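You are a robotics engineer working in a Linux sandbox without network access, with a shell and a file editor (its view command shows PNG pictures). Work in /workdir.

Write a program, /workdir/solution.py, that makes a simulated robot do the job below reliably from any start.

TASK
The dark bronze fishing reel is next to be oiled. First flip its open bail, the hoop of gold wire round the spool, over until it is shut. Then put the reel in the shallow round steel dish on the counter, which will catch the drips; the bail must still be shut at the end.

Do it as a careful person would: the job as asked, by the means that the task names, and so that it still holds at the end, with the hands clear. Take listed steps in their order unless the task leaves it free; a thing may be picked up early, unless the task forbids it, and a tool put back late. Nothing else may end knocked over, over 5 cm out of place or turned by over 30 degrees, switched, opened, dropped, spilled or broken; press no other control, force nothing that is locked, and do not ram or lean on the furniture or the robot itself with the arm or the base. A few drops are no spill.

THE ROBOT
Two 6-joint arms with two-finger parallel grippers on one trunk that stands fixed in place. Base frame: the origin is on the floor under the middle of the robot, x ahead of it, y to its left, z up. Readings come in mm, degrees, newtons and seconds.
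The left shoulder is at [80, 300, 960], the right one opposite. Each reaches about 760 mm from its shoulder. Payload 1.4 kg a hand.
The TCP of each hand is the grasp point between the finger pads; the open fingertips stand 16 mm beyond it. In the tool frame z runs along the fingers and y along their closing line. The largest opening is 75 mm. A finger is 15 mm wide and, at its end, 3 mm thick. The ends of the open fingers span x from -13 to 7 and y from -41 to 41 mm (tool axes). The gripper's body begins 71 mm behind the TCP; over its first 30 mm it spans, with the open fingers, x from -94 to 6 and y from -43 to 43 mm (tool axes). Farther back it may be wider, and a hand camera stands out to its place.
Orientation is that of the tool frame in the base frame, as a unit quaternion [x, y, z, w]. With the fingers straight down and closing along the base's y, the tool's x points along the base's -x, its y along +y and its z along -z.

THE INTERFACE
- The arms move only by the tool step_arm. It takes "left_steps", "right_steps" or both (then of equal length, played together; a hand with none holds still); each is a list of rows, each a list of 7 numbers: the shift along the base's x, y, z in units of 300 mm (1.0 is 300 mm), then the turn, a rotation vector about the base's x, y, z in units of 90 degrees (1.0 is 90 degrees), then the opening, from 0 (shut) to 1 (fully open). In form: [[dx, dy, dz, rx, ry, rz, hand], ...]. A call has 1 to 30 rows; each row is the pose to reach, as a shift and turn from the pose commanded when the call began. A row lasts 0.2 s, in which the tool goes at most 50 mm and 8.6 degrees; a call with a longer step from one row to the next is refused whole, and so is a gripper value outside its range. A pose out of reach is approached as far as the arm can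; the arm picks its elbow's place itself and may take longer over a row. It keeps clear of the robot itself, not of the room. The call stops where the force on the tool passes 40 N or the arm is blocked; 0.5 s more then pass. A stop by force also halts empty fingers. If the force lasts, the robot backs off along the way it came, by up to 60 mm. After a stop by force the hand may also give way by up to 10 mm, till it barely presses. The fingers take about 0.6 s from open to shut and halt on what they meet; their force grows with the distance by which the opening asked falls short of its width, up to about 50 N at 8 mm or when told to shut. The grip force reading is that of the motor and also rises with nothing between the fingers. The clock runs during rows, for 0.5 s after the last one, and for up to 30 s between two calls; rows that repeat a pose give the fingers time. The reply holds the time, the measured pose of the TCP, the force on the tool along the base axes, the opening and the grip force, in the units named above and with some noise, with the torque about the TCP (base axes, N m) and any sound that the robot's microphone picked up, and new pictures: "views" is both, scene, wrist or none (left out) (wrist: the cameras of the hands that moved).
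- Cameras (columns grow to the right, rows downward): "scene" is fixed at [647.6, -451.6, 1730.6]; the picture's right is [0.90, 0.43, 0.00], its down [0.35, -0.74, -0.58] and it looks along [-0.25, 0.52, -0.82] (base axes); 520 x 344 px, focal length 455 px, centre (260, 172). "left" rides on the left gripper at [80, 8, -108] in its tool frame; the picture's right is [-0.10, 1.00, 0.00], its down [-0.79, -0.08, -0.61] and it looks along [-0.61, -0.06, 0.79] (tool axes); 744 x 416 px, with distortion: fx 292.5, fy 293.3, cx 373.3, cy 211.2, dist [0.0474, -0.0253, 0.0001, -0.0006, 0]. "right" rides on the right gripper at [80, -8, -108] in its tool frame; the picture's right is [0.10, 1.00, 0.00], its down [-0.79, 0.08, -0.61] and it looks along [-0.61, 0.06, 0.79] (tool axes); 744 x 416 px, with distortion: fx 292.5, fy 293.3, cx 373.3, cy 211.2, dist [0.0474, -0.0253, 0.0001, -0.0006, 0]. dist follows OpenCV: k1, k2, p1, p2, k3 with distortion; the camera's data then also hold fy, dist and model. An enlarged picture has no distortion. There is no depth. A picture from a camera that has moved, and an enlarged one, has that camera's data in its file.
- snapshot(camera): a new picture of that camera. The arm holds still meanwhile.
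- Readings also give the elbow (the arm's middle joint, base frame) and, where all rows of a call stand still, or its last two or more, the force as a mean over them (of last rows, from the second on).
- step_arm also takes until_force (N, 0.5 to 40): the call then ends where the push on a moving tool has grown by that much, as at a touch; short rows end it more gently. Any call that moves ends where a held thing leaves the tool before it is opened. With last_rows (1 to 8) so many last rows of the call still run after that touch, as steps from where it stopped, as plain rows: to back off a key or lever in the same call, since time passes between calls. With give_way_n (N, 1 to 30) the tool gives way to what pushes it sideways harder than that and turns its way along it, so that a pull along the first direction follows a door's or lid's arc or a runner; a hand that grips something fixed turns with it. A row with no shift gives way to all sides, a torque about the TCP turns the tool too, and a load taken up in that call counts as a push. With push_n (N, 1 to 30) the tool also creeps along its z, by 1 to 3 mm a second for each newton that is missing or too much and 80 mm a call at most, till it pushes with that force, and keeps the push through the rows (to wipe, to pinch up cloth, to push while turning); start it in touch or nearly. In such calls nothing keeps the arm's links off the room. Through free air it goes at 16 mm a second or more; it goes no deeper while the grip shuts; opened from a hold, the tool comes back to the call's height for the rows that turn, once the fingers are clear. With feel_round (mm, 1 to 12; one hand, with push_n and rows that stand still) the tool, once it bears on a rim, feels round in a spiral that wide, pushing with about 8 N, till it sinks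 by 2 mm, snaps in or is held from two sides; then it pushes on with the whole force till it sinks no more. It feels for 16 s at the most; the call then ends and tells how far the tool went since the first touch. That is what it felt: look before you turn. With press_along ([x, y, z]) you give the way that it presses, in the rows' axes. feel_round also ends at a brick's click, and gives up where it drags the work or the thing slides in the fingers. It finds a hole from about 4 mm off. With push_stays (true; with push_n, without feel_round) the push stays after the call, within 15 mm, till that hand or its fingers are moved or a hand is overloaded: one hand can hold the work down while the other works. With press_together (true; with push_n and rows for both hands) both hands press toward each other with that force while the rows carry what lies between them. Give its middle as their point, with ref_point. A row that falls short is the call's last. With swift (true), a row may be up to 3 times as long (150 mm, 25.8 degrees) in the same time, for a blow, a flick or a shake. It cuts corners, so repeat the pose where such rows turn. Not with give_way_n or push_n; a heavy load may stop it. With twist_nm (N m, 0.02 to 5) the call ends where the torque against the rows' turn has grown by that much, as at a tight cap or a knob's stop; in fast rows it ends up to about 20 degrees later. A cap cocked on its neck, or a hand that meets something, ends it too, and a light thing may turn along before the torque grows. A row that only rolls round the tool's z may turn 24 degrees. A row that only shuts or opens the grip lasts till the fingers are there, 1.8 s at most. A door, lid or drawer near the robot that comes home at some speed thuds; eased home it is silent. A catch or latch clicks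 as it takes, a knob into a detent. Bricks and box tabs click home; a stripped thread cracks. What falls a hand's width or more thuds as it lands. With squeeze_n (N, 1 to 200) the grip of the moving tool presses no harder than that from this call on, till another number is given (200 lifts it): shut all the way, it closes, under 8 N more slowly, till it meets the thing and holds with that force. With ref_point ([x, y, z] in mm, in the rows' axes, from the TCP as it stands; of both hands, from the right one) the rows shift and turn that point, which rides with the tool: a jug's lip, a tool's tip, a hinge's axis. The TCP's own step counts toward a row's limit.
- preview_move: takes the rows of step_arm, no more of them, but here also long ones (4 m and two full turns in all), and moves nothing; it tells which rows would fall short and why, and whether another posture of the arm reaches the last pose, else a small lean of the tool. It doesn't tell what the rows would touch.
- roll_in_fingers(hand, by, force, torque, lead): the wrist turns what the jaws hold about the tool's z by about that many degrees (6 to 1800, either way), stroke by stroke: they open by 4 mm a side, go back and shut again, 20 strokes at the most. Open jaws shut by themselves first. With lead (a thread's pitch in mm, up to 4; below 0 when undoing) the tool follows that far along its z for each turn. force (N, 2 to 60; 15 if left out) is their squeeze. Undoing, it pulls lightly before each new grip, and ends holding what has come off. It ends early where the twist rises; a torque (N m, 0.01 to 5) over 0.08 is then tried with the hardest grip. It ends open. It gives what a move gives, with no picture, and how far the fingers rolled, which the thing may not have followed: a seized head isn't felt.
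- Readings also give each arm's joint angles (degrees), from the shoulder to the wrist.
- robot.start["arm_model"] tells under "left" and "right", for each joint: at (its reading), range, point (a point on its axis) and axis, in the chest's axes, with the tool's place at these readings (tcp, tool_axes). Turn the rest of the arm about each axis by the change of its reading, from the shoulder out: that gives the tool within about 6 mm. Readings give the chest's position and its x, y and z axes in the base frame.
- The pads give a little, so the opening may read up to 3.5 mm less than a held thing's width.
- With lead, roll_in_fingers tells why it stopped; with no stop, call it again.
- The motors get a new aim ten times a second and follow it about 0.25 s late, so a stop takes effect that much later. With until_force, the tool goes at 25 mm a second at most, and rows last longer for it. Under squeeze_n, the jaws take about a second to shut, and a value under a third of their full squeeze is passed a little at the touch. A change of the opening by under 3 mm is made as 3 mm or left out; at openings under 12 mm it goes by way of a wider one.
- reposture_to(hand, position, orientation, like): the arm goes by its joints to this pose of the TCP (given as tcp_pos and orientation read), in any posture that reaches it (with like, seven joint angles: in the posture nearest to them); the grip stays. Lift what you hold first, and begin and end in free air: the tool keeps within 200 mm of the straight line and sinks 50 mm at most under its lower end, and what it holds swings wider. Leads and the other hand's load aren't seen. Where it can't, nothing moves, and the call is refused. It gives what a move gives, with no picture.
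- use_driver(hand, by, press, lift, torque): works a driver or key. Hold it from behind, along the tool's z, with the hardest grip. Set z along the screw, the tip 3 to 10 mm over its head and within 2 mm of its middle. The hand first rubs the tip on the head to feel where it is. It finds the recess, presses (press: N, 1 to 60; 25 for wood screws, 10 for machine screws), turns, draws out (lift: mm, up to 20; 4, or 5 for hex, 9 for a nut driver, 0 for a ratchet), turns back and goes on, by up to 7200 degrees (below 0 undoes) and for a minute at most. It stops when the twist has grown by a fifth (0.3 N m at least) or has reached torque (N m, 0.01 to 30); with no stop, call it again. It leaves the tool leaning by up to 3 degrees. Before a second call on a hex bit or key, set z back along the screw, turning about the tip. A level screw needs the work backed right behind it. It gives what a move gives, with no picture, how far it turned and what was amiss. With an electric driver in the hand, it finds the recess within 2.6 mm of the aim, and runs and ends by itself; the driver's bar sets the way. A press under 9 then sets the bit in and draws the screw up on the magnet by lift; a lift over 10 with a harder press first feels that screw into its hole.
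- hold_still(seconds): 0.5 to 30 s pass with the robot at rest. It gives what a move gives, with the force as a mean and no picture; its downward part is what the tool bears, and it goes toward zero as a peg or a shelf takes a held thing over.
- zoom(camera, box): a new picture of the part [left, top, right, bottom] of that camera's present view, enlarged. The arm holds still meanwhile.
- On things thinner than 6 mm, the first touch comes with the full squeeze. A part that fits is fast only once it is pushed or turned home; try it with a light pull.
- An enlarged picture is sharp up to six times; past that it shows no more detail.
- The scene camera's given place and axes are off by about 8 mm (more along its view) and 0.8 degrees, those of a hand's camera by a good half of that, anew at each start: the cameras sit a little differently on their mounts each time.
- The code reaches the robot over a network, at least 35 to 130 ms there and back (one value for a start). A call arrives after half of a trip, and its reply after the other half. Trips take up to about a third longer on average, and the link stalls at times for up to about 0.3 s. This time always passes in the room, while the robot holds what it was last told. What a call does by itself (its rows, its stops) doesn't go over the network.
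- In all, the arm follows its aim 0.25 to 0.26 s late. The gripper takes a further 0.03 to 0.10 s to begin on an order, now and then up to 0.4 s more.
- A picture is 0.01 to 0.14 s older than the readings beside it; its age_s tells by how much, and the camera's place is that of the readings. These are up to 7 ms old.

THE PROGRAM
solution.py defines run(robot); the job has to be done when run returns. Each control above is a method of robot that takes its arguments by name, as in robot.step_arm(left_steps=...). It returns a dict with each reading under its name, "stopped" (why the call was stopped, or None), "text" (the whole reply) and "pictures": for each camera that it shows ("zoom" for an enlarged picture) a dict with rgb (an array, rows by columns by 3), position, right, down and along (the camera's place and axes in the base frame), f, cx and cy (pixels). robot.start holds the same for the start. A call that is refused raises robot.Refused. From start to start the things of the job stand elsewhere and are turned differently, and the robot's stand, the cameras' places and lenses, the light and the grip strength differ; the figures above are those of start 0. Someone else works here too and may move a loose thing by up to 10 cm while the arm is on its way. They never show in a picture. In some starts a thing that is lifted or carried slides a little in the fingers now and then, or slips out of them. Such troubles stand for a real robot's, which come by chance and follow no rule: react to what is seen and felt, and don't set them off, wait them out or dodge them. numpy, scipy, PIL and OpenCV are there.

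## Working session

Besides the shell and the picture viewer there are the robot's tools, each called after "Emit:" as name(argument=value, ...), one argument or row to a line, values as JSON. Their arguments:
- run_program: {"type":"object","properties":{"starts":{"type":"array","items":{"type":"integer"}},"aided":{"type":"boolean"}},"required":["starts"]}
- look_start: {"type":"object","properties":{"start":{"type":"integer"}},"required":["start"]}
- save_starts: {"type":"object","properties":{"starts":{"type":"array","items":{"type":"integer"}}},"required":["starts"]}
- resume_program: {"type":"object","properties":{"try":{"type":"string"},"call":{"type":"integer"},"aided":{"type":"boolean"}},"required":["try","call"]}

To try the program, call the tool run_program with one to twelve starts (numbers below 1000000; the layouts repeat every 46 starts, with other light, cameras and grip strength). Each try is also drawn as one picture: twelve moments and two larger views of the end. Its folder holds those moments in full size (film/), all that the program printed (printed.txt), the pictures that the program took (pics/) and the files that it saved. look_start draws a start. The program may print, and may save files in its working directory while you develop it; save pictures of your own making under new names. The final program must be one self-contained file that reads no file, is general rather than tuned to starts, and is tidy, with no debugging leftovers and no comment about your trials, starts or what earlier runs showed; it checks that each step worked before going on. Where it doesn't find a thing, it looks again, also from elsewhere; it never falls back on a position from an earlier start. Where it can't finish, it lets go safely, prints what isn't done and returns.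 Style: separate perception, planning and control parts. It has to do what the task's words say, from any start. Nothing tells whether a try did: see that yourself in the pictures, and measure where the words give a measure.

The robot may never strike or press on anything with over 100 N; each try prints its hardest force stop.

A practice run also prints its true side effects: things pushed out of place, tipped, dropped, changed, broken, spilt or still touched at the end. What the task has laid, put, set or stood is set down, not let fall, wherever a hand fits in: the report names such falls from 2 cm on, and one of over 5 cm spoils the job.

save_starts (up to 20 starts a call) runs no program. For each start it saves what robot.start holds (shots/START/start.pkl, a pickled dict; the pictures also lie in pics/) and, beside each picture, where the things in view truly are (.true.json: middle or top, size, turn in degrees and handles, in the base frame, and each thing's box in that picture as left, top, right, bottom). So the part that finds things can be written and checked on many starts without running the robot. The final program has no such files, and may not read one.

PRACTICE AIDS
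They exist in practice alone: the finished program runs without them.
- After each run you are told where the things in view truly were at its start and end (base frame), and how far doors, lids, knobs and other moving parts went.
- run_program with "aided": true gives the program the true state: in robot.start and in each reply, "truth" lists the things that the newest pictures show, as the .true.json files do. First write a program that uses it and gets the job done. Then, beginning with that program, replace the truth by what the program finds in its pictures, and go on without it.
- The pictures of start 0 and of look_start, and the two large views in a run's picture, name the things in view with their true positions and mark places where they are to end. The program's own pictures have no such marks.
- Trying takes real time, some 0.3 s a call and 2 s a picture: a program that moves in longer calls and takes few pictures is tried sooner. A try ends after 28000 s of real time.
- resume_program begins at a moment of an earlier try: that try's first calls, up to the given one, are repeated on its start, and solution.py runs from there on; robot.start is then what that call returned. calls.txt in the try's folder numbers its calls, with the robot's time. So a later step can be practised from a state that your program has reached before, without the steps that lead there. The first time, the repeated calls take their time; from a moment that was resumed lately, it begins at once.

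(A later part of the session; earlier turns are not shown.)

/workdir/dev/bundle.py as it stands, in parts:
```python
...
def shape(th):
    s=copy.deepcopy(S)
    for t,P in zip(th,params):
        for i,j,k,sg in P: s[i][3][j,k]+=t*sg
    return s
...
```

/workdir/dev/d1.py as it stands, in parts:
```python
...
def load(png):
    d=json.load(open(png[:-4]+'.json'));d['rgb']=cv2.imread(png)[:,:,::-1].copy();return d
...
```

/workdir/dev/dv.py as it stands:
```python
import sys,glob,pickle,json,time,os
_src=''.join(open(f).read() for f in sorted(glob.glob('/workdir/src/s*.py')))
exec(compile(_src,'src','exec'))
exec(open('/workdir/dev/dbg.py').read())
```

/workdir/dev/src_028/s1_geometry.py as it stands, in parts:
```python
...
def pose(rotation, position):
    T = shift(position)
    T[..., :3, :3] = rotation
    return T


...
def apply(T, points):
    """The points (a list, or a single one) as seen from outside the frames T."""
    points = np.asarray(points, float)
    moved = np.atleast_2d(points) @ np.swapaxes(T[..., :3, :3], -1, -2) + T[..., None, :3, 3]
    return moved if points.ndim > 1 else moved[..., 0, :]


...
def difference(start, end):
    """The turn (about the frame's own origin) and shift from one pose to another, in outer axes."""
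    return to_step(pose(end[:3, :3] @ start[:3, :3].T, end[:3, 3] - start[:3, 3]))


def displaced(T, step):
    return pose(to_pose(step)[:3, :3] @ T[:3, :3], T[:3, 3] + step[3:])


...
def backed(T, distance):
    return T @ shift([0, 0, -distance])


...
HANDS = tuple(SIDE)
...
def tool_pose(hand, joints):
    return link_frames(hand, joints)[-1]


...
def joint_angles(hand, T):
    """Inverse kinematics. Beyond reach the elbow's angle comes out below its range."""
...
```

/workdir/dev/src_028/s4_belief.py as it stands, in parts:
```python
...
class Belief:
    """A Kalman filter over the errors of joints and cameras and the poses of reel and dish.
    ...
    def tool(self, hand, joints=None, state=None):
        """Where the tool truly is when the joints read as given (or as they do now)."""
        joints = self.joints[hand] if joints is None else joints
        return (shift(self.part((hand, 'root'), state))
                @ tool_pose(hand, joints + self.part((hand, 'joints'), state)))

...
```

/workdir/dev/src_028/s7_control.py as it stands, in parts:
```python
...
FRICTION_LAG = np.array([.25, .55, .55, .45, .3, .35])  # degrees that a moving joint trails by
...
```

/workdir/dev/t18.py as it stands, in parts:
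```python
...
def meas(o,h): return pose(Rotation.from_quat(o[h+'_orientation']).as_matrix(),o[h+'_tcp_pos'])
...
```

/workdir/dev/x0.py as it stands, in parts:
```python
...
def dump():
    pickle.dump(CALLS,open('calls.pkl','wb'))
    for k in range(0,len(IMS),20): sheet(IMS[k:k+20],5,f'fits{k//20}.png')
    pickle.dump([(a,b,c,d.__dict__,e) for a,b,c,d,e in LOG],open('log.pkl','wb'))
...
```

View /workdir/viz/a.png

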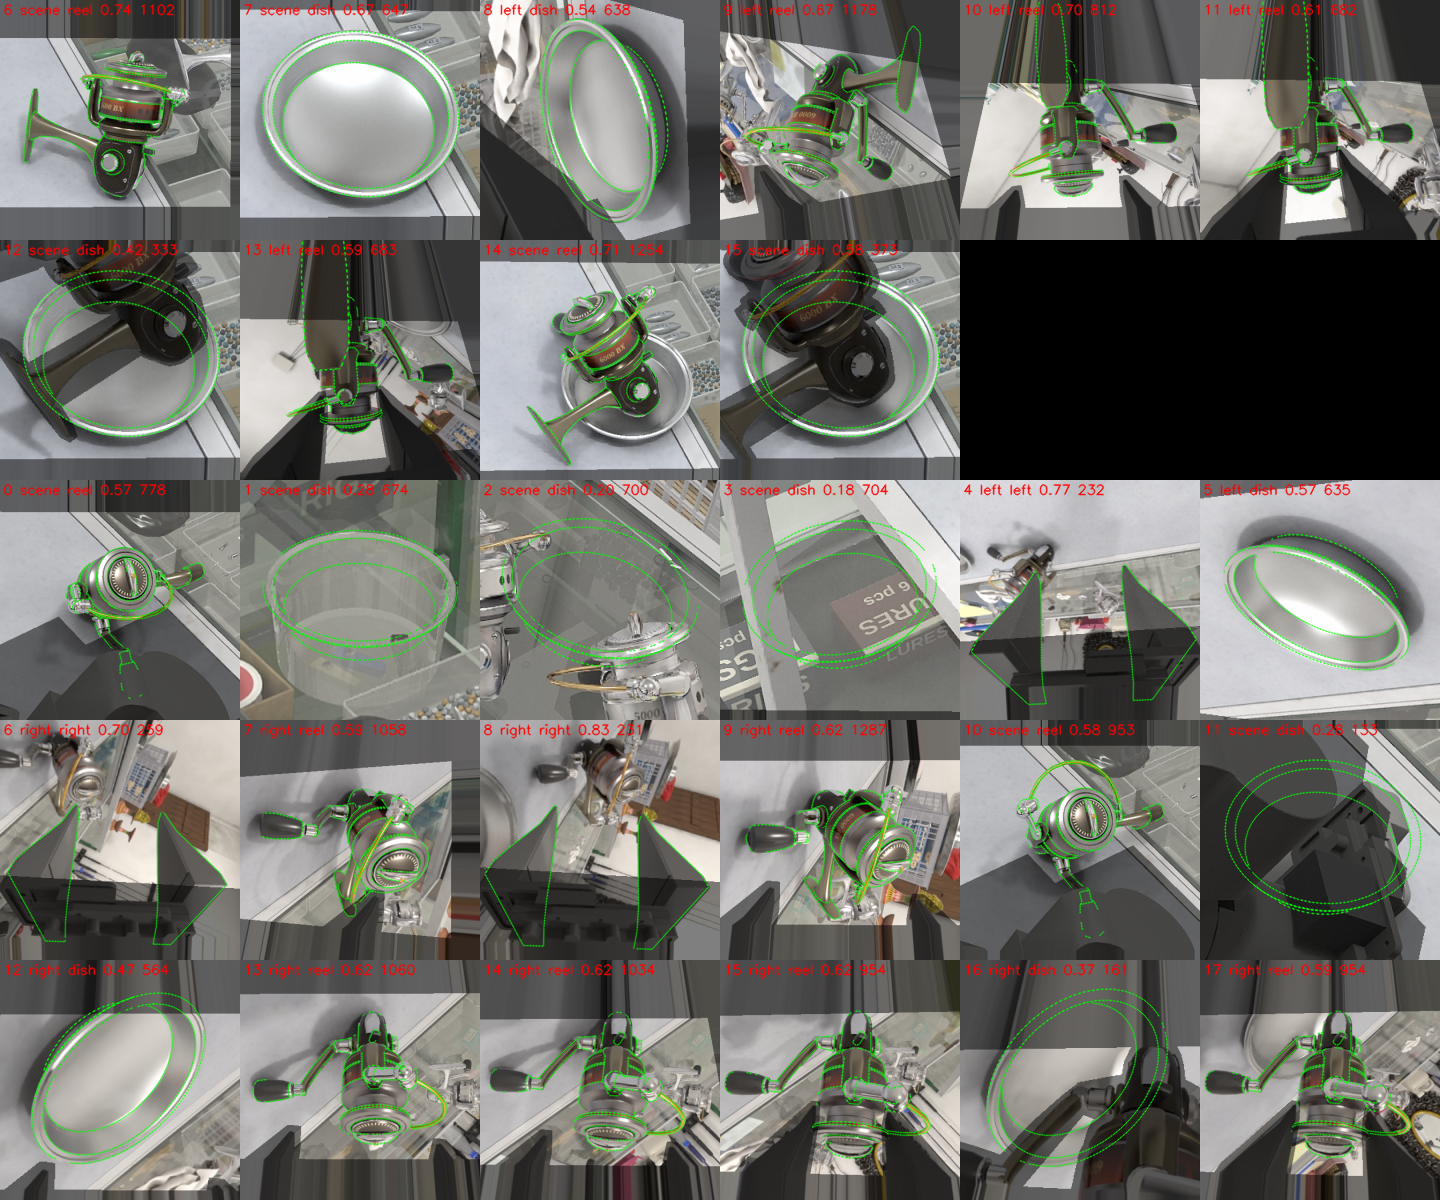

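```bash
cd /workdir; ls runs/030_start307/film runs/030_start307/pics | head -60; cat src/s3_vision.py | sed -n 1,221p
```

```text
runs/030_start307/film:
00_0s.png
01_12s.png
02_23s.png
03_25s.png
04_54s.png
05_68s.png
06_85s.png
07_106s.png
08_120s.png
09_133s.png
10_148s.png
11_162s.png

runs/030_start307/pics:
000_left.json
000_left.png
000_right.json
000_right.png
000_scene.json
000_scene.png
009_scene.json
009_scene.png
010_zoom.json
010_zoom.png
012_scene.json
012_scene.png
013_zoom.json
013_zoom.png
014_scene.json
014_scene.png
018_left.json
018_left.png
019_zoom.json
019_zoom.png
023_left.json
023_left.png
024_zoom.json
024_zoom.png
039_zoom.json
039_zoom.png
040_zoom.json
040_zoom.png
045_zoom.json
045_zoom.png
049_zoom.json
049_zoom.png
053_zoom.json
053_zoom.png
064_zoom.json
064_zoom.png
068_zoom.json
068_zoom.png
070_zoom.json
070_zoom.png
088_zoom.json
088_zoom.png
089_zoom.json
089_zoom.png


# ======================================================================================
# Perception: fitting shapes to pictures
# ======================================================================================

Fit = namedtuple('Fit', 'pose information quality seen')


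class Picture:
    """A picture with its camera's data and the camera's pose as the robot reports it."""

    def __init__(self, camera, data):
        self.camera, self.data, self.rgb = camera, data, data['rgb'].astype(np.float32)
        self.reported = shift(data['position']) @ aim(data['along'], data['right'])
        if camera in HANDS:
            self.joints = joint_angles(camera, self.reported @ inverse(CAMERA_MOUNT[camera]))

    def project(self, points):
        """Pixels of points in the camera's frame, and which of them fall in the picture."""
        data, depth = self.data, np.maximum(points[..., 2], 1e-3)
        x, y = np.clip(points[..., 0] / depth, -1.6, 1.6), np.clip(points[..., 1] / depth, -1.6, 1.6)
        if 'dist' in data:
            k1, k2, p1, p2, k3 = data['dist']
            r = x * x + y * y
            x, y = (x * k + 2 * p1 * x * y + p2 * (r + 2 * x * x),
                    y * k + p1 * (r + 2 * y * y) + 2 * p2 * x * y)
        u, v = x * data['f'] + data['cx'] - .5, y * data.get('fy', data['f']) + data['cy'] - .5
        height, width = self.rgb.shape[:2]
        inside = (u >= 1) & (v >= 1) & (u <= width - 2) & (v <= height - 2) & (points[..., 2] > 0)
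        return np.stack([u, v], -1).astype(np.float32), inside

    def sample(self, points, blur=0.):
        """The colours at a grid of points in the camera's frame, and which of them are seen."""
        pixels, inside = self.project(points)
        rgb = cv2.GaussianBlur(self.rgb, (0, 0), blur) if blur > .5 else self.rgb
        return cv2.remap(rgb, pixels, None, cv2.INTER_LINEAR, borderMode=cv2.BORDER_REPLICATE), inside


def tones_of(rgb, valid):
    """Brightness and colour measured against the picture's pale background, as in TONES."""
    brightness = rgb.mean(2)
    level = np.percentile(brightness[valid], 70) + 1e-3
    pale = valid & (brightness >= .8 * level - 1e-3) & (brightness < max(250, level + 1))
    white = np.median(rgb[pale], 0) + 1e-3
    rgb = rgb / (white / white.mean() * level)
    colour = np.log(rgb + .2)
    return np.dstack([np.log(rgb + .12).mean(2) - .11, -2.5 * np.diff(colour)]).astype(np.float32)


def gradients(image, blur):
    image = cv2.GaussianBlur(image, (0, 0), blur)
    return cv2.Sobel(image, -1, 1, 0, scale=1 / 8), cv2.Sobel(image, -1, 0, 1, scale=1 / 8)


def edge_channels(tones, faint):
    """Edges by direction, with and without their sign; those below `faint` count less."""
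    gx, gy = gradients(tones, .8)
    gain = 1 / np.sqrt((gx * gx + gy * gy).sum(2, keepdims=True) + faint ** 2)
    gx, gy = gx * gain, gy * gain
    return np.dstack([gx, gy, .7 * (gx * gx - gy * gy).sum(2), 1.4 * (gx * gy).sum(2)])


class View:
    """Part of a picture, redrawn as from an ideal camera that looks straight at it.

    Poses go in and out in the frame of the real camera. `hidden` lists clouds of points
    in that frame whose convex hulls cover what is looked for.
    """

    def __init__(self, picture, centre, radius, mm_per_pixel, hidden=()):
        self.frame, self.scale = aim(centre), mm_per_pixel
        self.size = 2 * round(radius / mm_per_pixel)
        self.focal, self.middle = norm(centre) / mm_per_pixel, (self.size - 1) / 2
        grid = (np.arange(self.size) - self.middle) / self.focal
        rays = np.stack([*np.meshgrid(grid, grid), np.ones((self.size, self.size))], -1)
        self.rgb, valid = picture.sample(apply(self.frame, rays), .4 * picture.data['f'] / self.focal)
        mask = valid.astype(np.uint8)
        for cloud in hidden:
            cloud = apply(inverse(self.frame), cloud)
            cloud = cloud[cloud[:, 2] > 8]
            if len(cloud) > 2:
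                cv2.fillConvexPoly(mask, cv2.convexHull(np.round(self.pixels(cloud)).astype(np.int32)), 0)
        self.valid = mask > 0
        self.tones = tones_of(self.rgb, self.valid) if self.valid.any() else self.rgb * 0

    def pixels(self, points):
        return points[..., :2] / np.maximum(points[..., 2:], 5) * self.focal + self.middle

    def edges(self):
        gx, gy = gradients(self.tones, 1.)
        gain = ndimage.binary_erosion(self.valid, iterations=2) / np.sqrt((gx * gx + gy * gy).sum(2) + .07 ** 2)
        return gx, gy, gain.astype(np.float32)

    def render(self, mesh, X, zoom):
        """The face seen at each pixel (-1 for none) with the mesh at X in this view's own frame."""
        middles = apply(X, mesh.middles)
        facing = ((mesh.normals @ X[:3, :3].T) * middles).sum(1) < 0
        order = np.flatnonzero(facing)
        order = order[np.argsort(-middles[order, 2])]
        corners = (self.pixels(apply(X, mesh.corners)) + .5) * zoom - .5
        quads = np.round(corners * 16).astype(np.int32)[mesh.faces]
        image = np.full((self.size * zoom,) * 2, -1, np.int32)
        for face in order.tolist():
            cv2.fillConvexPoly(image, quads[face], face, 8, 4)
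        return image, facing

    def outline(self, mesh, X):
        """The visible edge points: their indices, normals, lengths and the tone step across them."""
        zoom = max(1, round(self.scale / .5))
        image, facing = self.render(mesh, X, zoom)
        first, second = facing[mesh.flanks].T
        index = np.flatnonzero((first != second) | (first & mesh.seams))
        points = apply(X, mesh.points[index])
        pixels = self.pixels(points)
        along = self.pixels(points + mesh.pieces[index] @ X[:3, :3].T) - pixels
        normals, lengths = unit(np.c_[along[:, 1], -along[:, 0]]), norm(along) * self.scale
        keep = (pixels > 3).all(1) & (pixels < self.size - 4).all(1) & (lengths > .3) & (points[:, 2] > 20)
        depths = apply(X, mesh.corners)[:, 2][mesh.faces]
        planes = mesh.normals @ X[:3, :3].T
        levels = (planes * apply(X, mesh.middles)).sum(1)
        tones = []
        for side in (1.4, -1.4):
            at = np.clip(np.round((pixels + .5) * zoom - .5 + side * normals), 0, len(image) - 1).astype(int)
            face = image[at[:, 1], at[:, 0]]
            depth = levels[face] / np.minimum((planes[face] * points).sum(1), -1e-6) * points[:, 2]
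            depth = np.clip(depth, depths.min(1)[face], depths.max(1)[face])
            keep &= (face < 0) | (depth > points[:, 2] - 2.5) | (face[:, None] == mesh.flanks[index]).any(1)
            tones.append(TONES[np.where(face < 0, BACKGROUND, mesh.materials[face])])
        return index[keep], normals[keep], lengths[keep], (tones[0] - tones[1])[keep]

    def matches(self, mesh, X, reach):
        """For each outline point: its weight, and how well edges match at offsets across it."""
        index, normals, lengths, steps = self.outline(mesh, X)
        offsets = np.arange(-reach, reach + .1, .5)
        if not len(index):
            return index, normals, lengths, offsets, np.zeros((0, len(offsets)))
        pixels = self.pixels(apply(X, mesh.points[index]))
        probes = (pixels[:, None] + normals[:, None] * offsets[:, None]).astype(np.float32)
        gx, gy, gain = (cv2.remap(image, probes, None, cv2.INTER_LINEAR) for image in self.edges)
        across = gx * normals[:, :1, None] + gy * normals[:, 1:, None]
        strength, across = norm(across), across * gain[..., None]
        sure = np.clip(norm(steps) / .8, 0, 1)
        score = (sure[:, None] * (across * unit(steps)[:, None]).sum(2)
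                 + (1 - sure[:, None]) * .7 * (across * across).sum(2))
        peak = np.zeros(score.shape, bool)
        peak[:, 1:-1] = (strength[:, 1:-1] >= strength[:, :-2]) & (strength[:, 1:-1] > strength[:, 2:])
        seen = gain[:, len(offsets) // 2] > 0
        return index, normals, lengths * seen * (.4 + .6 * sure), offsets, np.maximum(score, 0) * peak

    def search(self, mesh, guesses):
        """Slide the mesh over the view in each guessed pose; gives (score, pose), best first."""
        channels = edge_channels(self.tones, .06) * ndimage.binary_erosion(self.valid)[..., None]
        spectrum, found = fft.rfft2(channels, axes=(0, 1)), []
        for guess in guesses:
            X = inverse(self.frame) @ guess
            faces, _ = self.render(mesh, X, 2)
            drawn = TONES[np.where(faces < 0, BACKGROUND, mesh.materials[faces])]
            template = edge_channels(cv2.resize(drawn, self.valid.shape, interpolation=cv2.INTER_AREA), .12)
            product = (spectrum * fft.rfft2(template, axes=(0, 1)).conj()).sum(2)
            scores = fft.fftshift(fft.irfft2(product, s=self.valid.shape)) / (norm(template.ravel()) + 1e-6)
            row, column = np.array(np.unravel_index(scores.argmax(), scores.shape)) - self.size // 2
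            found.append((scores.max(), self.frame @ aim([column, row, self.focal]) @ X))
        return sorted(found, key=lambda entry: -entry[0])

    def refine(self, mesh, start, spreads, expected, firmness):
        """Pull the outline onto the edges, weighed against the expected pose.

        `spreads` are the shrinking distances (pixels) within which edges are believed.
        `firmness`, like the result's information, is an inverse covariance in the mesh's frame.
        """
        X, expected = inverse(self.frame) @ start, inverse(self.frame) @ expected
        for spread in spreads:
            index, normals, weights, offsets, scores = self.matches(mesh, X, np.ceil(2.5 * spread) + 1)
            points = apply(X, mesh.points[index])
            pull = np.c_[normals, -(normals * points[:, :2]).sum(1) / points[:, 2]] * self.focal / points[:, 2:]
            pull = pull @ X[:3, :3]
            jacobian = np.c_[np.radians(np.cross(mesh.points[index], pull)), pull]
            wanted, step = to_step(inverse(X) @ expected), np.zeros(6)
            for _ in range(5):
                misses = offsets - (jacobian @ step)[:, None]
                odds = scores ** 3 * np.exp(-.5 * (misses / spread) ** 2)
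                weight = weights * odds.sum(1) / (odds.sum(1) + .08) / spread ** 2 / 20
                miss = (odds * misses).sum(1) / (odds.sum(1) + 1e-9)
                information = jacobian.T @ (jacobian * weight[:, None])
                step += np.linalg.solve(information + firmness,
                                        jacobian.T @ (weight * miss) + firmness @ (wanted - step))
            X = X @ to_pose(step)
        return Fit(self.frame @ X, information, *self.quality(mesh, self.frame @ X))

    def quality(self, mesh, X, names=None, slack=.9):
        """The share of the outline (of the named parts) that lies on edges, and its seen length."""
        reach = np.ceil(1.7 * slack / self.scale) + 1
        index, _, weights, offsets, scores = self.matches(mesh, inverse(self.frame) @ X, reach)
        if names:
            weights = weights * np.isin(mesh.names[index], names)
        hits = (scores * np.exp(-.5 * (offsets * self.scale / slack) ** 2)).max(1)
        return (hits * weights).sum() / (weights.sum() + 1e-9), weights.sum()

    def read_bail(self, mesh, X, rotor):
        """The angles of bail and rotor that best explain the gold wire, or None if too little shows."""
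        gold = cv2.GaussianBlur(self.tones[..., 2] + .5 * self.tones[..., 1], (0, 0), .7 / self.scale)
        gold = cv2.morphologyEx(gold, cv2.MORPH_TOPHAT, np.ones((round(7 / self.scale),) * 2))
        gold = np.minimum(1, 2 * cv2.GaussianBlur(np.minimum(gold, .8), (0, 0), .8 / self.scale))
        X = inverse(self.frame) @ X
        faces, _ = self.render(mesh, X, 1)
        depths = np.where((faces < 0) | (mesh.materials[faces] == GOLD), np.inf, apply(X, mesh.middles)[faces, 2])
        bails, rotors = np.array([BAIL_SHUT, BAIL_OPEN, BAIL_PRESSED]), np.arange(-180, 180)
        points = apply(X @ turn('z', -rotors) @ bail_frame(bails)[:, None], wire_points())
        pixels = self.pixels(points)
        u, v = np.moveaxis(np.clip(np.round(pixels), 0, self.size - 1).astype(int), -1, 0)
        lengths = (norm(np.gradient(pixels, axis=-2)) * self.scale
                   * (self.valid[v, u] & (points[..., 2] < depths[v, u] + 4)))
        evidence = ((gold[v, u] - .4) * lengths).sum(-1) - 4 * np.tanh(abs(rotors - rotor) / 15)
        evidence = np.array([evidence[0], np.maximum(evidence[1], evidence[2] - 8)])
        state, angle = np.unravel_index(evidence.argmax(), evidence.shape)
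        if evidence[state, angle] < 15 or evidence[1 - state].max() > evidence[state, angle] - 8:
            return None
        return int(bails[state]), int(rotors[angle])
```

View /workdir/runs/030_start307/film.png

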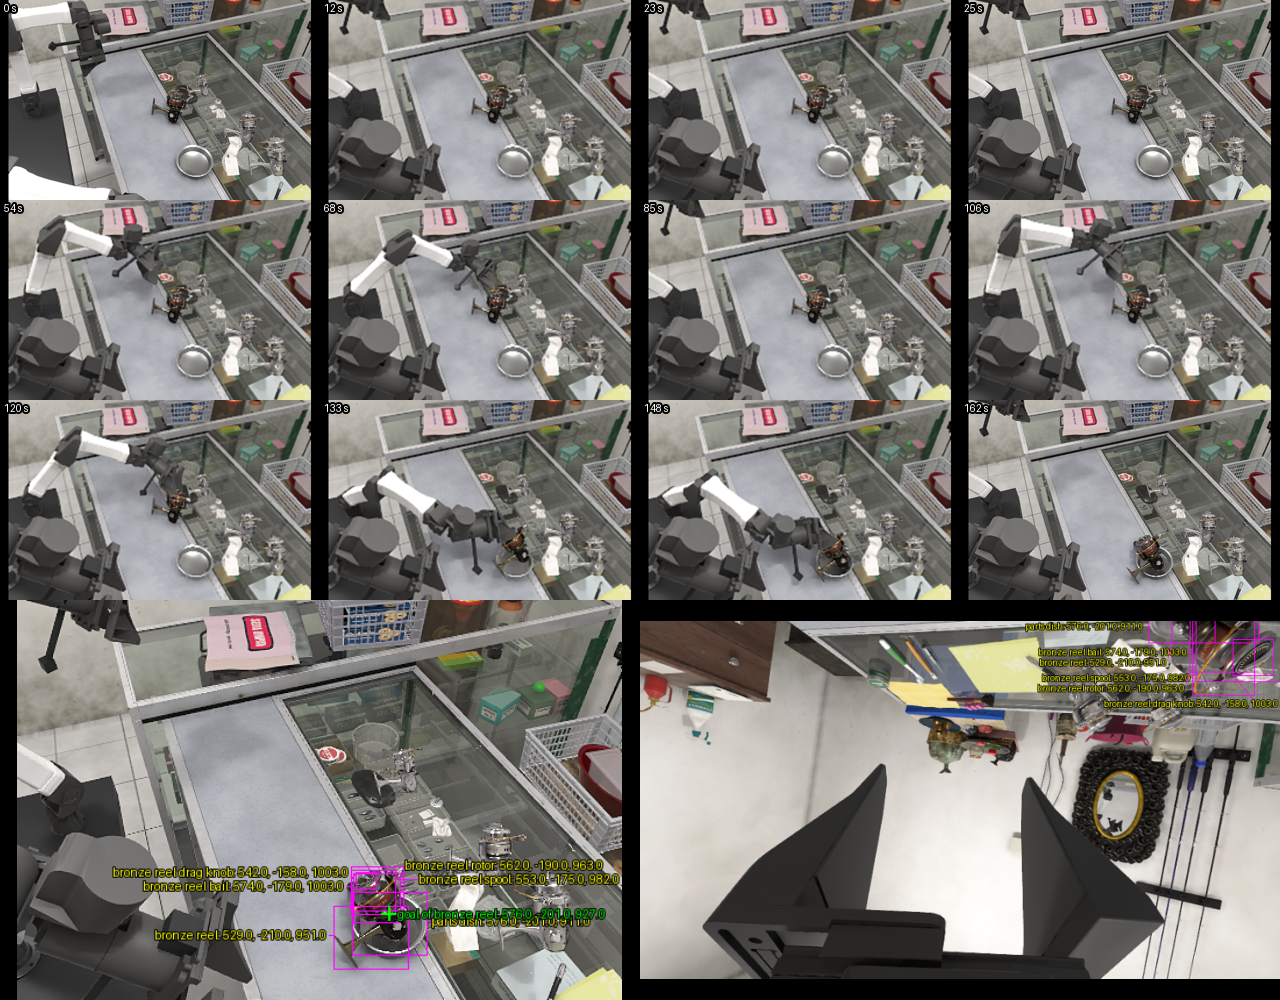

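```bash
cd /workdir; python3 - <<'E'
import cv2,numpy as np
fs=['09_133s','10_148s','11_162s'];ims=[cv2.imread(f'runs/030_start307/film/{f}.png') for f in fs];print(ims[0].shape)
h,w=ims[0].shape[:2]
c=[cv2.resize(i[int(h*.6):int(h*.98),int(w*.48):int(w*.75)],None,fx=3.2*520/w,fy=3.2*520/w,interpolation=cv2.INTER_CUBIC) for i in ims]
cv2.imwrite('viz/a.png',np.hstack(c))
E
sed -n 55,75p runs/030_start307/calls.txt
```

```text
(400, 640, 3)
55 134.5 s zoom
56 136.1 s hold_still
57 136.2 s zoom
58 139.3 s step_arm
59 140.8 s step_arm
60 141.6 s step_arm
61 142.4 s step_arm
62 143.2 s step_arm
63 144.2 s step_arm
64 146.3 s step_arm
65 147.1 s step_arm
66 148.3 s step_arm
67 149.3 s step_arm
68 151.6 s step_arm
69 158.7 s step_arm
70 160.3 s step_arm
71 161.4 s hold_still
72 161.5 s zoom
73 162.4 s zoom
```

View /workdir/viz/a.png

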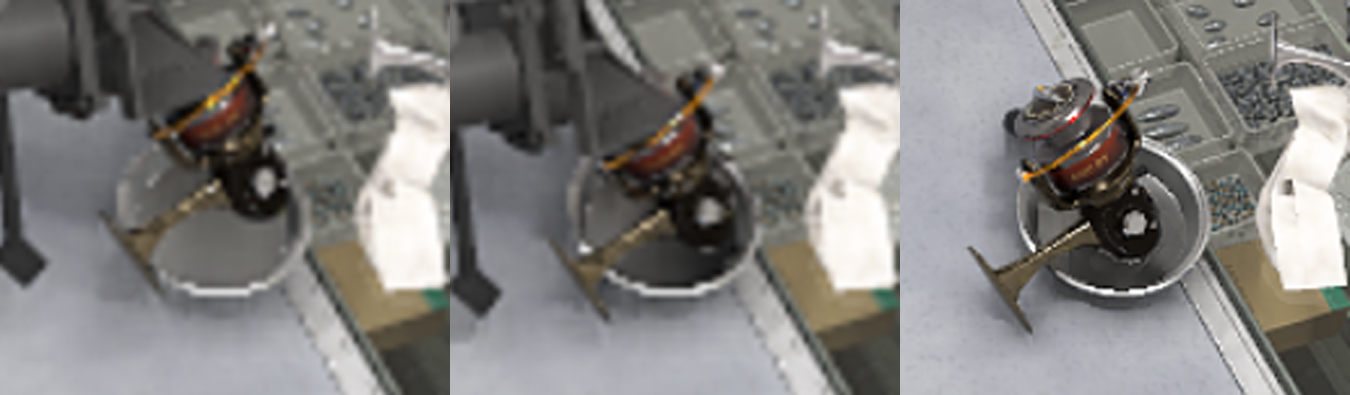

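```bash
cd /workdir; cat > /tmp/bo.py <<'E'
exec(open('/workdir/dev/dv.py').read())
import glob,re
for d in sorted(glob.glob('runs/0[23][0-9]_start*')):
    if d[5:8] not in sys.argv[1].split(','): continue
    N=open(d+'/notes.txt').read().split('\n');C=pickle.load(open(d+'/calls.pkl','rb'));L=pickle.load(open(d+'/log.pkl','rb'))
    b=Belief();b.__dict__.update(L[-1][3]);last=None
    for k,l in enumerate(N):
        m=re.match(r'c(\d+) t\d+ (pick_up|flip) (\S+)',l)
        if m: last=m.group(3)
        m=re.match(r'c(\d+) t\d+ back_out',l)
        if m and last[0]!='F':
            i=int(m.group(1))+1;h={'l':'left','r':'right'}[last[1]]
            def T(i):
                o=C[i][2];return b.tool(h,joint_angles(h,pose(Rotation.from_quat(o[h+'_orientation']).as_matrix(),o[h+'_tcp_pos'])))
            miss=difference(backed(T(i),55),T(i+1));nxt=[x for x in N[k:] if 'reel' in x and ' d ' in x and 'ok' in x]
            print(d[5:],last.ljust(12),'miss',miss[3:],'rot',miss[:3],'tool',T(i)[:3,:3].T@miss[3:],'reel d',nxt[0].split(' d ')[1] if nxt else '')
E
OMP_NUM_THREADS=1 python3 /tmp/bo.py 028,029,030
```

```text
028_start200 Tl(132,15)   miss [-0.8 -0.  -4.8] rot [ 0.5  0.9 -0.1] tool [ 1.  -4.8  0.5] reel d [-0.  -0.  -4.8 -0.5 -1.7 -0.2] 
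028_start200 Ll(67,21)    miss [ 0.  -0.2 -5.1] rot [ 0.5  0.4 -0.4] tool [3.6 3.3 1.5] reel d [-0.8 -0.3 -1.5 -2.  -0.   0.1] 
028_start207 Tl(147,17)   miss [-0.4  0.4 -7.9] rot [ 0.5  1.3 -0.1] tool [ 1.  -7.5  2.3] reel d [-0.4 -0.1 -0.4  2.  -1.8 -0.4] 
028_start207 Ll(67,21)    miss [-0.5 -0.2 -3.9] rot [-0.1  0.8  0.1] tool [3.  2.3 0.9] reel d [-0.8 -0.7 -1.6 -2.1  0.3  0.9] 
028_start208 Ll(67,21)    miss [-0.7 -0.4 -5. ] rot [0.5 0.8 0.4] tool [4.  2.8 1.6] reel d [-0.6  0.3 -0.3 -5.2  1.   0.2] 
028_start209 Ll(67,21)    miss [-0.7 -0.8 -4.8] rot [0.1 0.6 0. ] tool [3.9 2.6 1.4] reel d [-0.2 -0.2 -0.9  0.3  1.1 -0.5] 
028_start210 Tl(179,17)   miss [-0.2  0.2 -4.5] rot [0.2 0.2 0.2] tool [0.6 4.3 1. ] reel d [-0.1 -0.3  1.3  1.2  1.1 -0.1] 
028_start210 Lr(-64,40)   miss [-1.2  0.5  0.4] rot [-0.  -0.   0.2] tool [ 1.1  0.5 -0.7] reel d [-0.1 -0.   0.8  2.9  3.2 -1.1] 
028_start211 Tl(179,17)   miss [-0.5 -0.9 -5. ] rot [ 0.1  1.  -0.1] tool [1.3 4.6 1.7] reel d [-0.1  0.1  1.  -0.2  0.9 -0.6] 
028_start211 Sr(-97,25)   miss [-0.6  1.6 -8.9] rot [-0.5  0.7  0.1] tool [ 7.4 -4.7  2.3] reel d [ 0.4  0.1  1.3  5.9 -1.2 -0.7] 
028_start211 Lr(-78,30)   miss [-0.6 -0.1 -1.6] rot [ 0.1 -0.2 -0. ] tool [ 1.1 -1.4  0.3] reel d [-0.1  0.4 -1.9 -3.6  2.5 -0. ] 
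028_start212 Lr(20,45)    miss [ 0.4 -0.3 -3.5] rot [-0.2  0.5 -0.1] tool [-1.7 -2.1  2.2] reel d [ 0.2 -0.7 -0.7  0.3 -0.1  0.3] 
028_start213 Ll(61,37)    miss [ 0.1  2.4 -2.5] rot [ 0.4  0.  -0.3] tool [0.1 3.5 0.1] reel d [-0.3  0.4 -1.4 -0.8 -3.2 -0. ] 
028_start214 Ll(-64,40)   miss [-0.5 -0.3 -1.2] rot [0.1 0.1 0.3] tool [-0.  -1.1  0.7] reel d [-0.1  0.5 -0.2 -2.6  1.4  0.5] 
028_start216 Sl(-97,25)   miss [-0.6 -0.1 -1. ] rot [ 0.   0.1 -0. ] tool [ 0.5 -1.   0.2] reel d [ 0.5 -0.2 -0.1 -1.4 -3.4  0.4] 
028_start216 Ll(-64,40)   miss [-0.5 -0.7 -2.7] rot [ 0.4  0.2 -0.4] tool [ 0.5 -2.4  1.4] reel d [ 0.4  0.1 -0.8  1.3 -0.8 -0.7] 
028_start225 Ll(81,33)    miss [ 1.9 -1.  -3.3] rot [-0.1 -0.2  0.3] tool [0.5 1.9 3.4] reel d [-0.7  0.2 -0.8 -3.5  2.2 -0.6] 
028_start226 Lr(61,15)    miss [-0.3 -0.3 -5.3] rot [-0.3  0.5 -0.1] tool [3.9 3.5 0.7] reel d [ 0.3 -0.4 -1.1 -5.7 -3.3 -0.7] 
029_start185 Ll(67,21)    miss [-0.9 -0.8 -4.6] rot [0.1 0.8 0.1] tool [3.9 2.2 1.5] reel d [-1.6 -1.  -2.3 -3.5  1.5 -0.4] 
029_start186 Lr(-64,40)   miss [-0.2 -0.5 -0.3] rot [-0.1  0.5 -0. ] tool [ 0.  -0.6 -0.1] reel d [-0.4  0.1 -1.8 -3.   0.8  0.3] 
029_start187 Lr(-64,40)   miss [-0.5 -1.2 -0.5] rot [-0.2  0.2  0. ] tool [ 0.3 -1.2 -0.6] reel d [ 0.1  0.7 -0.6  0.8  0.1  0.3] 
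029_start189 Tl(132,15)   miss [ 0.2  1.7 -1.6] rot [ 0.5  0.2 -0.4] tool [ 1.6 -1.   1.4] reel d [ 0.1 -0.2 -0.4 -4.9  2.2 -1. ] 
029_start189 Ll(61,37)    miss [-0.  -0.8 -3.4] rot [-0.1  0.1  0.2] tool [1.9 1.8 2.4] reel d [-1.2  0.3  0.5 -3.3 -1.5  0.2] 
029_start194 Ll(67,21)    miss [-0.2 -0.4 -5.8] rot [ 0.3  0.7 -0.3] tool [4.3 3.6 1.5] reel d [-0.7 -0.3 -1.3 -3.9 -0.9  0.2] 
029_start195 Ll(23,49)    miss [-0.   0.3 -1. ] rot [-0.1  0.  -0.2] tool [-0.1  0.9  0.6] reel d [-0.4 -0.5 -1.1 -3.1 -1.1  0.4] 
029_start196 Tr(147,17)   miss [ 1.1 -0.9 -3.1] rot [-0.2  0.  -0.4] tool [-1.  -3.3 -0.1] reel d [ 0.1  0.  -0.7 -4.2 -0.8  0.1] 
029_start196 Lr(61,37)    miss [-0.2  1.   0.1] rot [ 0.1 -0.1  0.2] tool [-0.8  0.6 -0.3] reel d [-0.5 -0.1  1.  -7.2 -0.6  0. ] 
029_start203 Ll(67,21)    miss [-0.3  0.8 -3.8] rot [0.1 0.8 0.2] tool [2.7 2.8 0.4] reel d [-0.8  0.4 -0.7 -5.8  1.6  0.1] 
029_start204 Ll(-64,18)   miss [ 1.1  1.6 -5.9] rot [ 0.7  0.3 -0.1] tool [ 5.4 -2.7  1.5] reel d [ 0.1 -0.   0.2 -0.6 -1.2 -0.1] 
029_start215 Ll(61,15)    miss [-1.1 -1.3 -5.9] rot [ 0.7  0.3 -0.3] tool [ 5.4  3.  -0.1] reel d [-0.5 -0.3 -1.2 -0.9 -0.2 -0.7] 
029_start217 Lr(-64,40)   miss [ 0.8 -0.1 -0. ] rot [ 0.2 -0.  -0.3] tool [-0.6  0.1  0.5] reel d [ 0.1  0.4 -0.  -0.4  2.1 -0.1] 
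029_start228 Tl(179,17)   miss [-0.4 -0.7 -3.8] rot [0.1 0.9 0.4] tool [0.9 3.5 1.6] reel d [ 0.   0.1  1.5  2.5  1.  -0.6] 
029_start228 Lr(-64,40)   miss [ 1.3 -0.1 -1.7] rot [ 0.1 -0.2 -0.3] tool [-0.4 -1.   1.9] reel d [ 0.4  0.1 -1.4  0.9  0.2 -0.6] 
030_start300 Ll(74,27)    miss [ 0.2 -0.3 -4.5] rot [ 0.4  0.4 -0. ] tool [2.7 3.  2. ] reel d [-0.4  0.2 -0.7 -5.4  0.  -0.1] 
030_start301 Ll(67,21)    miss [-1.  -1.6 -5.3] rot [0.2 0.7 0.2] tool [4.8 2.2 1.9] reel d [-0.6 -0.1 -0.4 -3.2  1.4 -0.8] 
030_start302 Tl(179,17)   miss [-0.9  0.  -3.2] rot [0.2 0.2 0.2] tool [1.2 3.1 0.5] reel d [ 0.3 -0.1  2.3  3.9  0.9  0.4] 
030_start302 Lr(-64,40)   miss [-1.  -0.6 -1.6] rot [-0.1  0.3 -0.1] tool [ 1.2 -1.6  0.1] reel d [ 0.5  0.5  1.4 -0.5  0.5  0. ] 
030_start303 Tl(179,17)   miss [-0.6 -0.3 -6.1] rot [0.  0.9 0.1] tool [1.2 5.9 0.8] reel d [-6.5  5.9 -4.3  0.5  2.9  1.5] 
030_start304 Lr(0,50)     miss [ 1.  -1.5 -3.6] rot [-0.2  0.4 -0.2] tool [-2.4 -2.2  2.3] reel d [-0.  -0.2 -1.  -0.8  1.5 -0.3] 
030_start305 Ll(61,37)    miss [ 0.3 -0.8 -1.9] rot [ 0.3 -0.   0.1] tool [1.  0.8 1.6] reel d [-0.6  0.3 -0.5 -1.5 -2.2  0.1] 
030_start306 Ll(-64,40)   miss [-1.1 -0.4 -4. ] rot [0.1 0.1 0.3] tool [ 0.7 -3.4  2.3] reel d [-0.1  0.  -0.3 -0.1  2.5 -0.4] 
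030_start307 Ll(61,15)    miss [-1.4 -1.  -6.4] rot [ 0.7  0.4 -0.1] tool [ 5.5  3.7 -0.2] reel d [ -0.4  -0.3  -1.7 -14.5   0.9  -0.9] 
030_start308 Sl(-97,25)   miss [-3.  -0.6 -3.8] rot [-0.1  0.4 -0.1] tool [ 1.7 -4.5 -0.1] reel d [ 0.5  0.2  1.2 -1.3 -2.6  0.5] 
030_start308 Ll(-64,40)   miss [ 0.4 -0.6 -2.2] rot [ 0.5  0.4 -0.2] tool [ 0.2 -1.6  1.8] reel d [ 0.8  0.5 -0.   0.  -0.7  0.3] 
030_start309 Lr(-64,40)   miss [0.  0.4 2.6] rot [ 0.  -0.3 -0.3] tool [-0.7  2.  -1.7] reel d [ 1.8  0.2 -2.8  6.5 -6.4 -1.3] 
030_start310 Lr(-64,40)   miss [ 0.4 -0.7  0.6] rot [-0.1 -0.2 -0. ] tool [-1.   0.1 -0.2] reel d [ 0.5  0.3 -0.7 -1.6  0.6  0.9] 
030_start311 Tl(179,17)   miss [-0.6 -0.2 -5.1] rot [0.3 0.7 0.3] tool [1.1 4.8 1.5] reel d [ 0.4 -0.5 -0.   2.1 -0.9 -0.2] 
030_start311 Lr(-64,40)   miss [-1.1 -1.3 -0.5] rot [-0.3  0.2 -0.4] tool [ 0.5 -1.5 -0.9] reel d [-0.2 -0.4 -0.6  1.2  2.3 -0.9] 
```

```bash
cd /workdir; cat > /tmp/lag.py <<'E'
exec(open('/workdir/dev/dv.py').read())
import glob,re
np.set_printoptions(precision=2,suppress=True,linewidth=200)
def rd(o,h): return pose(Rotation.from_quat(o[h+'_orientation']).as_matrix(),o[h+'_tcp_pos'])
def lever(h,q,pt):
    hs=apply(tool_pose(h,q[None]+np.eye(7,6,-1)*.1),pt)[...,2];return (hs[1:]-hs[:1])/np.radians(.1)
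rows=[]
for n,d in enumerate(sorted(glob.glob('runs/0[23][0-9]_start*'))):
    if d[5:8] not in ('026','028','029','030'): continue
    C=pickle.load(open(d+'/calls.pkl','rb'));cmd={h:rd(C[0][2],h) for h in HANDS};meas=dict(cmd);bad=set()
    for i,(k,kw,o) in enumerate(C[1:],1):
        for h in HANDS:
            if k=='step_arm' and h+'_steps' in kw:
                S=np.array(kw[h+'_steps']);P=[cmd[h]]+[displaced(cmd[h],np.r_[s[3:6]*90,s[:3]*300]) for s in S];cmd[h]=P[-1]
                if o['stopped'] or 'out of reach' in o['text']: bad.add(h)
                nxt=C[i+1] if i+1<len(C) else None
                if h not in bad and (o[h+'_opening']<3 or o[h+'_gripper_force']<5) and len(S)>=4:
                    Q=joint_angles(h,np.array(P));q=joint_angles(h,rd(o,h));q0=joint_angles(h,meas[h])
                    mono=np.abs(np.sign(np.diff(Q[-4:],axis=0)).sum(0))==3
                    rows.append((n,h=='left',np.sign(Q[-1]-Q[-4])*mono*(abs(Q[-1]-Q[-4])>1.2)*(abs(q-q0)>2),Q[-1]-q,lever(h,q,np.array([-44.,0,-100])),abs(Q[-1]-Q[-2]),q))
            if h+'_tcp_pos' in o: meas[h]=rd(o,h)
run,left,sg,lag,lv,sp,Q=map(np.array,zip(*rows));pickle.dump((run,left,sg,lag,lv,sp,Q),open('/tmp/lag.pkl','wb'))
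for j in range(6):
    m=sg[:,j]!=0;s=sg[m,j];g=lv[m,j]/100;y=lag[m,j]
    for name,A in (('now',None),('s',np.c_[s]),('s,1',np.c_[s,s*0+1]),('s,g',np.c_[s,g]),('s,g,s|g|',np.c_[s,g,s*abs(g)]),('s,1,g,s|g|,sv',np.c_[s,s*0+1,g,s*abs(g),s*sp[m,j]])):
        if A is None: print(j,m.sum(),name,'rms %.2f'%np.sqrt(np.mean((y-s*FRICTION_LAG[j])**2)),'g range',np.percentile(g,[5,50,95]));continue
        c=np.linalg.lstsq(A,y,rcond=None)[0];print('    ',name,c,'rms %.2f'%np.std(y-A@c))
E
OMP_NUM_THREADS=1 python3 /tmp/lag.py
```

```text
0 684 now rms 0.26 g range [0. 0. 0.]
     s [0.21] rms 0.25
     s,1 [ 0.21 -0.02] rms 0.25
     s,g [0.21 0.  ] rms 0.25
     s,g,s|g| [0.21 0.   0.  ] rms 0.25
     s,1,g,s|g|,sv [ 0.22 -0.02  0.    0.   -0.01] rms 0.25
1 823 now rms 0.32 g range [-5.48 -4.04 -1.65]
     s [0.54] rms 0.30
     s,1 [0.53 0.12] rms 0.30
     s,g [ 0.51 -0.02] rms 0.31
     s,g,s|g| [-0.15  0.01  0.19] rms 0.22
     s,1,g,s|g|,sv [-0.1   0.09  0.03  0.18  0.  ] rms 0.22
2 673 now rms 0.41 g range [-3.73 -3.18 -2.53]
     s [0.42] rms 0.38
     s,1 [ 0.41 -0.08] rms 0.38
     s,g [0.41 0.03] rms 0.38
     s,g,s|g| [-0.16  0.03  0.18] rms 0.37
     s,1,g,s|g|,sv [-0.32  0.01  0.03  0.2   0.06] rms 0.37
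3 726 now rms 0.40 g range [-1.29 -1.08 -0.15]
     s [0.44] rms 0.40
     s,1 [ 0.44 -0.01] rms 0.40
     s,g [0.44 0.01] rms 0.40
     s,g,s|g| [ 0.19 -0.    0.26] rms 0.39
     s,1,g,s|g|,sv [0.11 0.05 0.05 0.31 0.01] rms 0.39
4 472 now rms 0.27 g range [-0.34  0.01  0.41]
     s [0.33] rms 0.27
     s,1 [ 0.33 -0.  ] rms 0.27
     s,g [0.31 0.28] rms 0.26
     s,g,s|g| [0.21 0.05 0.69] rms 0.25
     s,1,g,s|g|,sv [ 0.15 -0.01  0.02  0.71  0.04] rms 0.25
5 548 now rms 0.25 g range [-0.  0.  0.]
     s [0.32] rms 0.25
     s,1 [ 0.32 -0.01] rms 0.25
     s,g [3.17e-01 8.35e+09] rms 0.25
     s,g,s|g| [3.13e-01 7.93e+09 9.36e+09] rms 0.25
     s,1,g,s|g|,sv [ 2.94e-01 -1.44e-02  9.18e+09  8.06e+09  1.20e-02] rms 0.25
```

```bash
cd /workdir; cat > /tmp/lag2.py <<'E'
import pickle,numpy as np
np.set_printoptions(precision=2,suppress=True,linewidth=200)
run,left,sg,lag,lv,sp,Q=pickle.load(open('/tmp/lag.pkl','rb'))
key=run*2+left
for j in range(6):
    m=sg[:,j]!=0;s=sg[m,j];g=lv[m,j]/100;y=lag[m,j];k=key[m]
    base={0:.22+0*g,1:.135*abs(g),2:.135*abs(g),3:.2+.26*abs(g),4:.22+.6*abs(g),5:.32+0*g}[j]
    out=[]
    for name,A in (('s',np.c_[s*base]),('s,1',np.c_[s*base,s*0+1]),('s,g',np.c_[s*base,g])):
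        res=[];cs=[]
        for u in np.unique(k):
            i=np.flatnonzero(k==u)
            if len(i)<7: continue
            for t in i:
                o=i[i!=t];B=A[o];c=np.linalg.solve(B.T@B+np.eye(B.shape[1])*.02,B.T@(y[o]-s[o]*base[o]));res.append(y[t]-s[t]*base[t]-A[t]@c)
            cs.append(c)
        out.append('%s %.2f sd%s'%(name,np.sqrt(np.mean(np.square(res))),np.std(cs,0)))
    print(j,'fixed %.2f'%np.sqrt(np.mean((y-s*base)**2)),*out,sep=' | ')
E
python3 /tmp/lag2.py
```

```text
0 | fixed 0.25 | s 0.24 sd[0.34] | s,1 0.25 sd[0.39 0.08] | s,g 0.24 sd[0.34 0.  ]
1 | fixed 0.23 | s 0.23 sd[0.13] | s,1 0.25 sd[0.13 0.09] | s,g 0.25 sd[0.15 0.03]
2 | fixed 0.39 | s 0.40 sd[0.27] | s,1 0.41 sd[0.26 0.14] | s,g 0.41 sd[0.26 0.04]
3 | fixed 0.39 | s 0.42 sd[0.28] | s,1 0.43 sd[0.33 0.16] | s,g 0.44 sd[0.32 0.17]
4 | fixed 0.25 | s 0.26 sd[0.22] | s,1 0.28 sd[0.25 0.09] | s,g 0.28 sd[0.28 0.45]
5 | fixed 0.25 | s 0.27 sd[0.25] | s,1 0.27 sd[0.26 0.1 ] | s,g 0.27 sd[0.25 0.  ]
```

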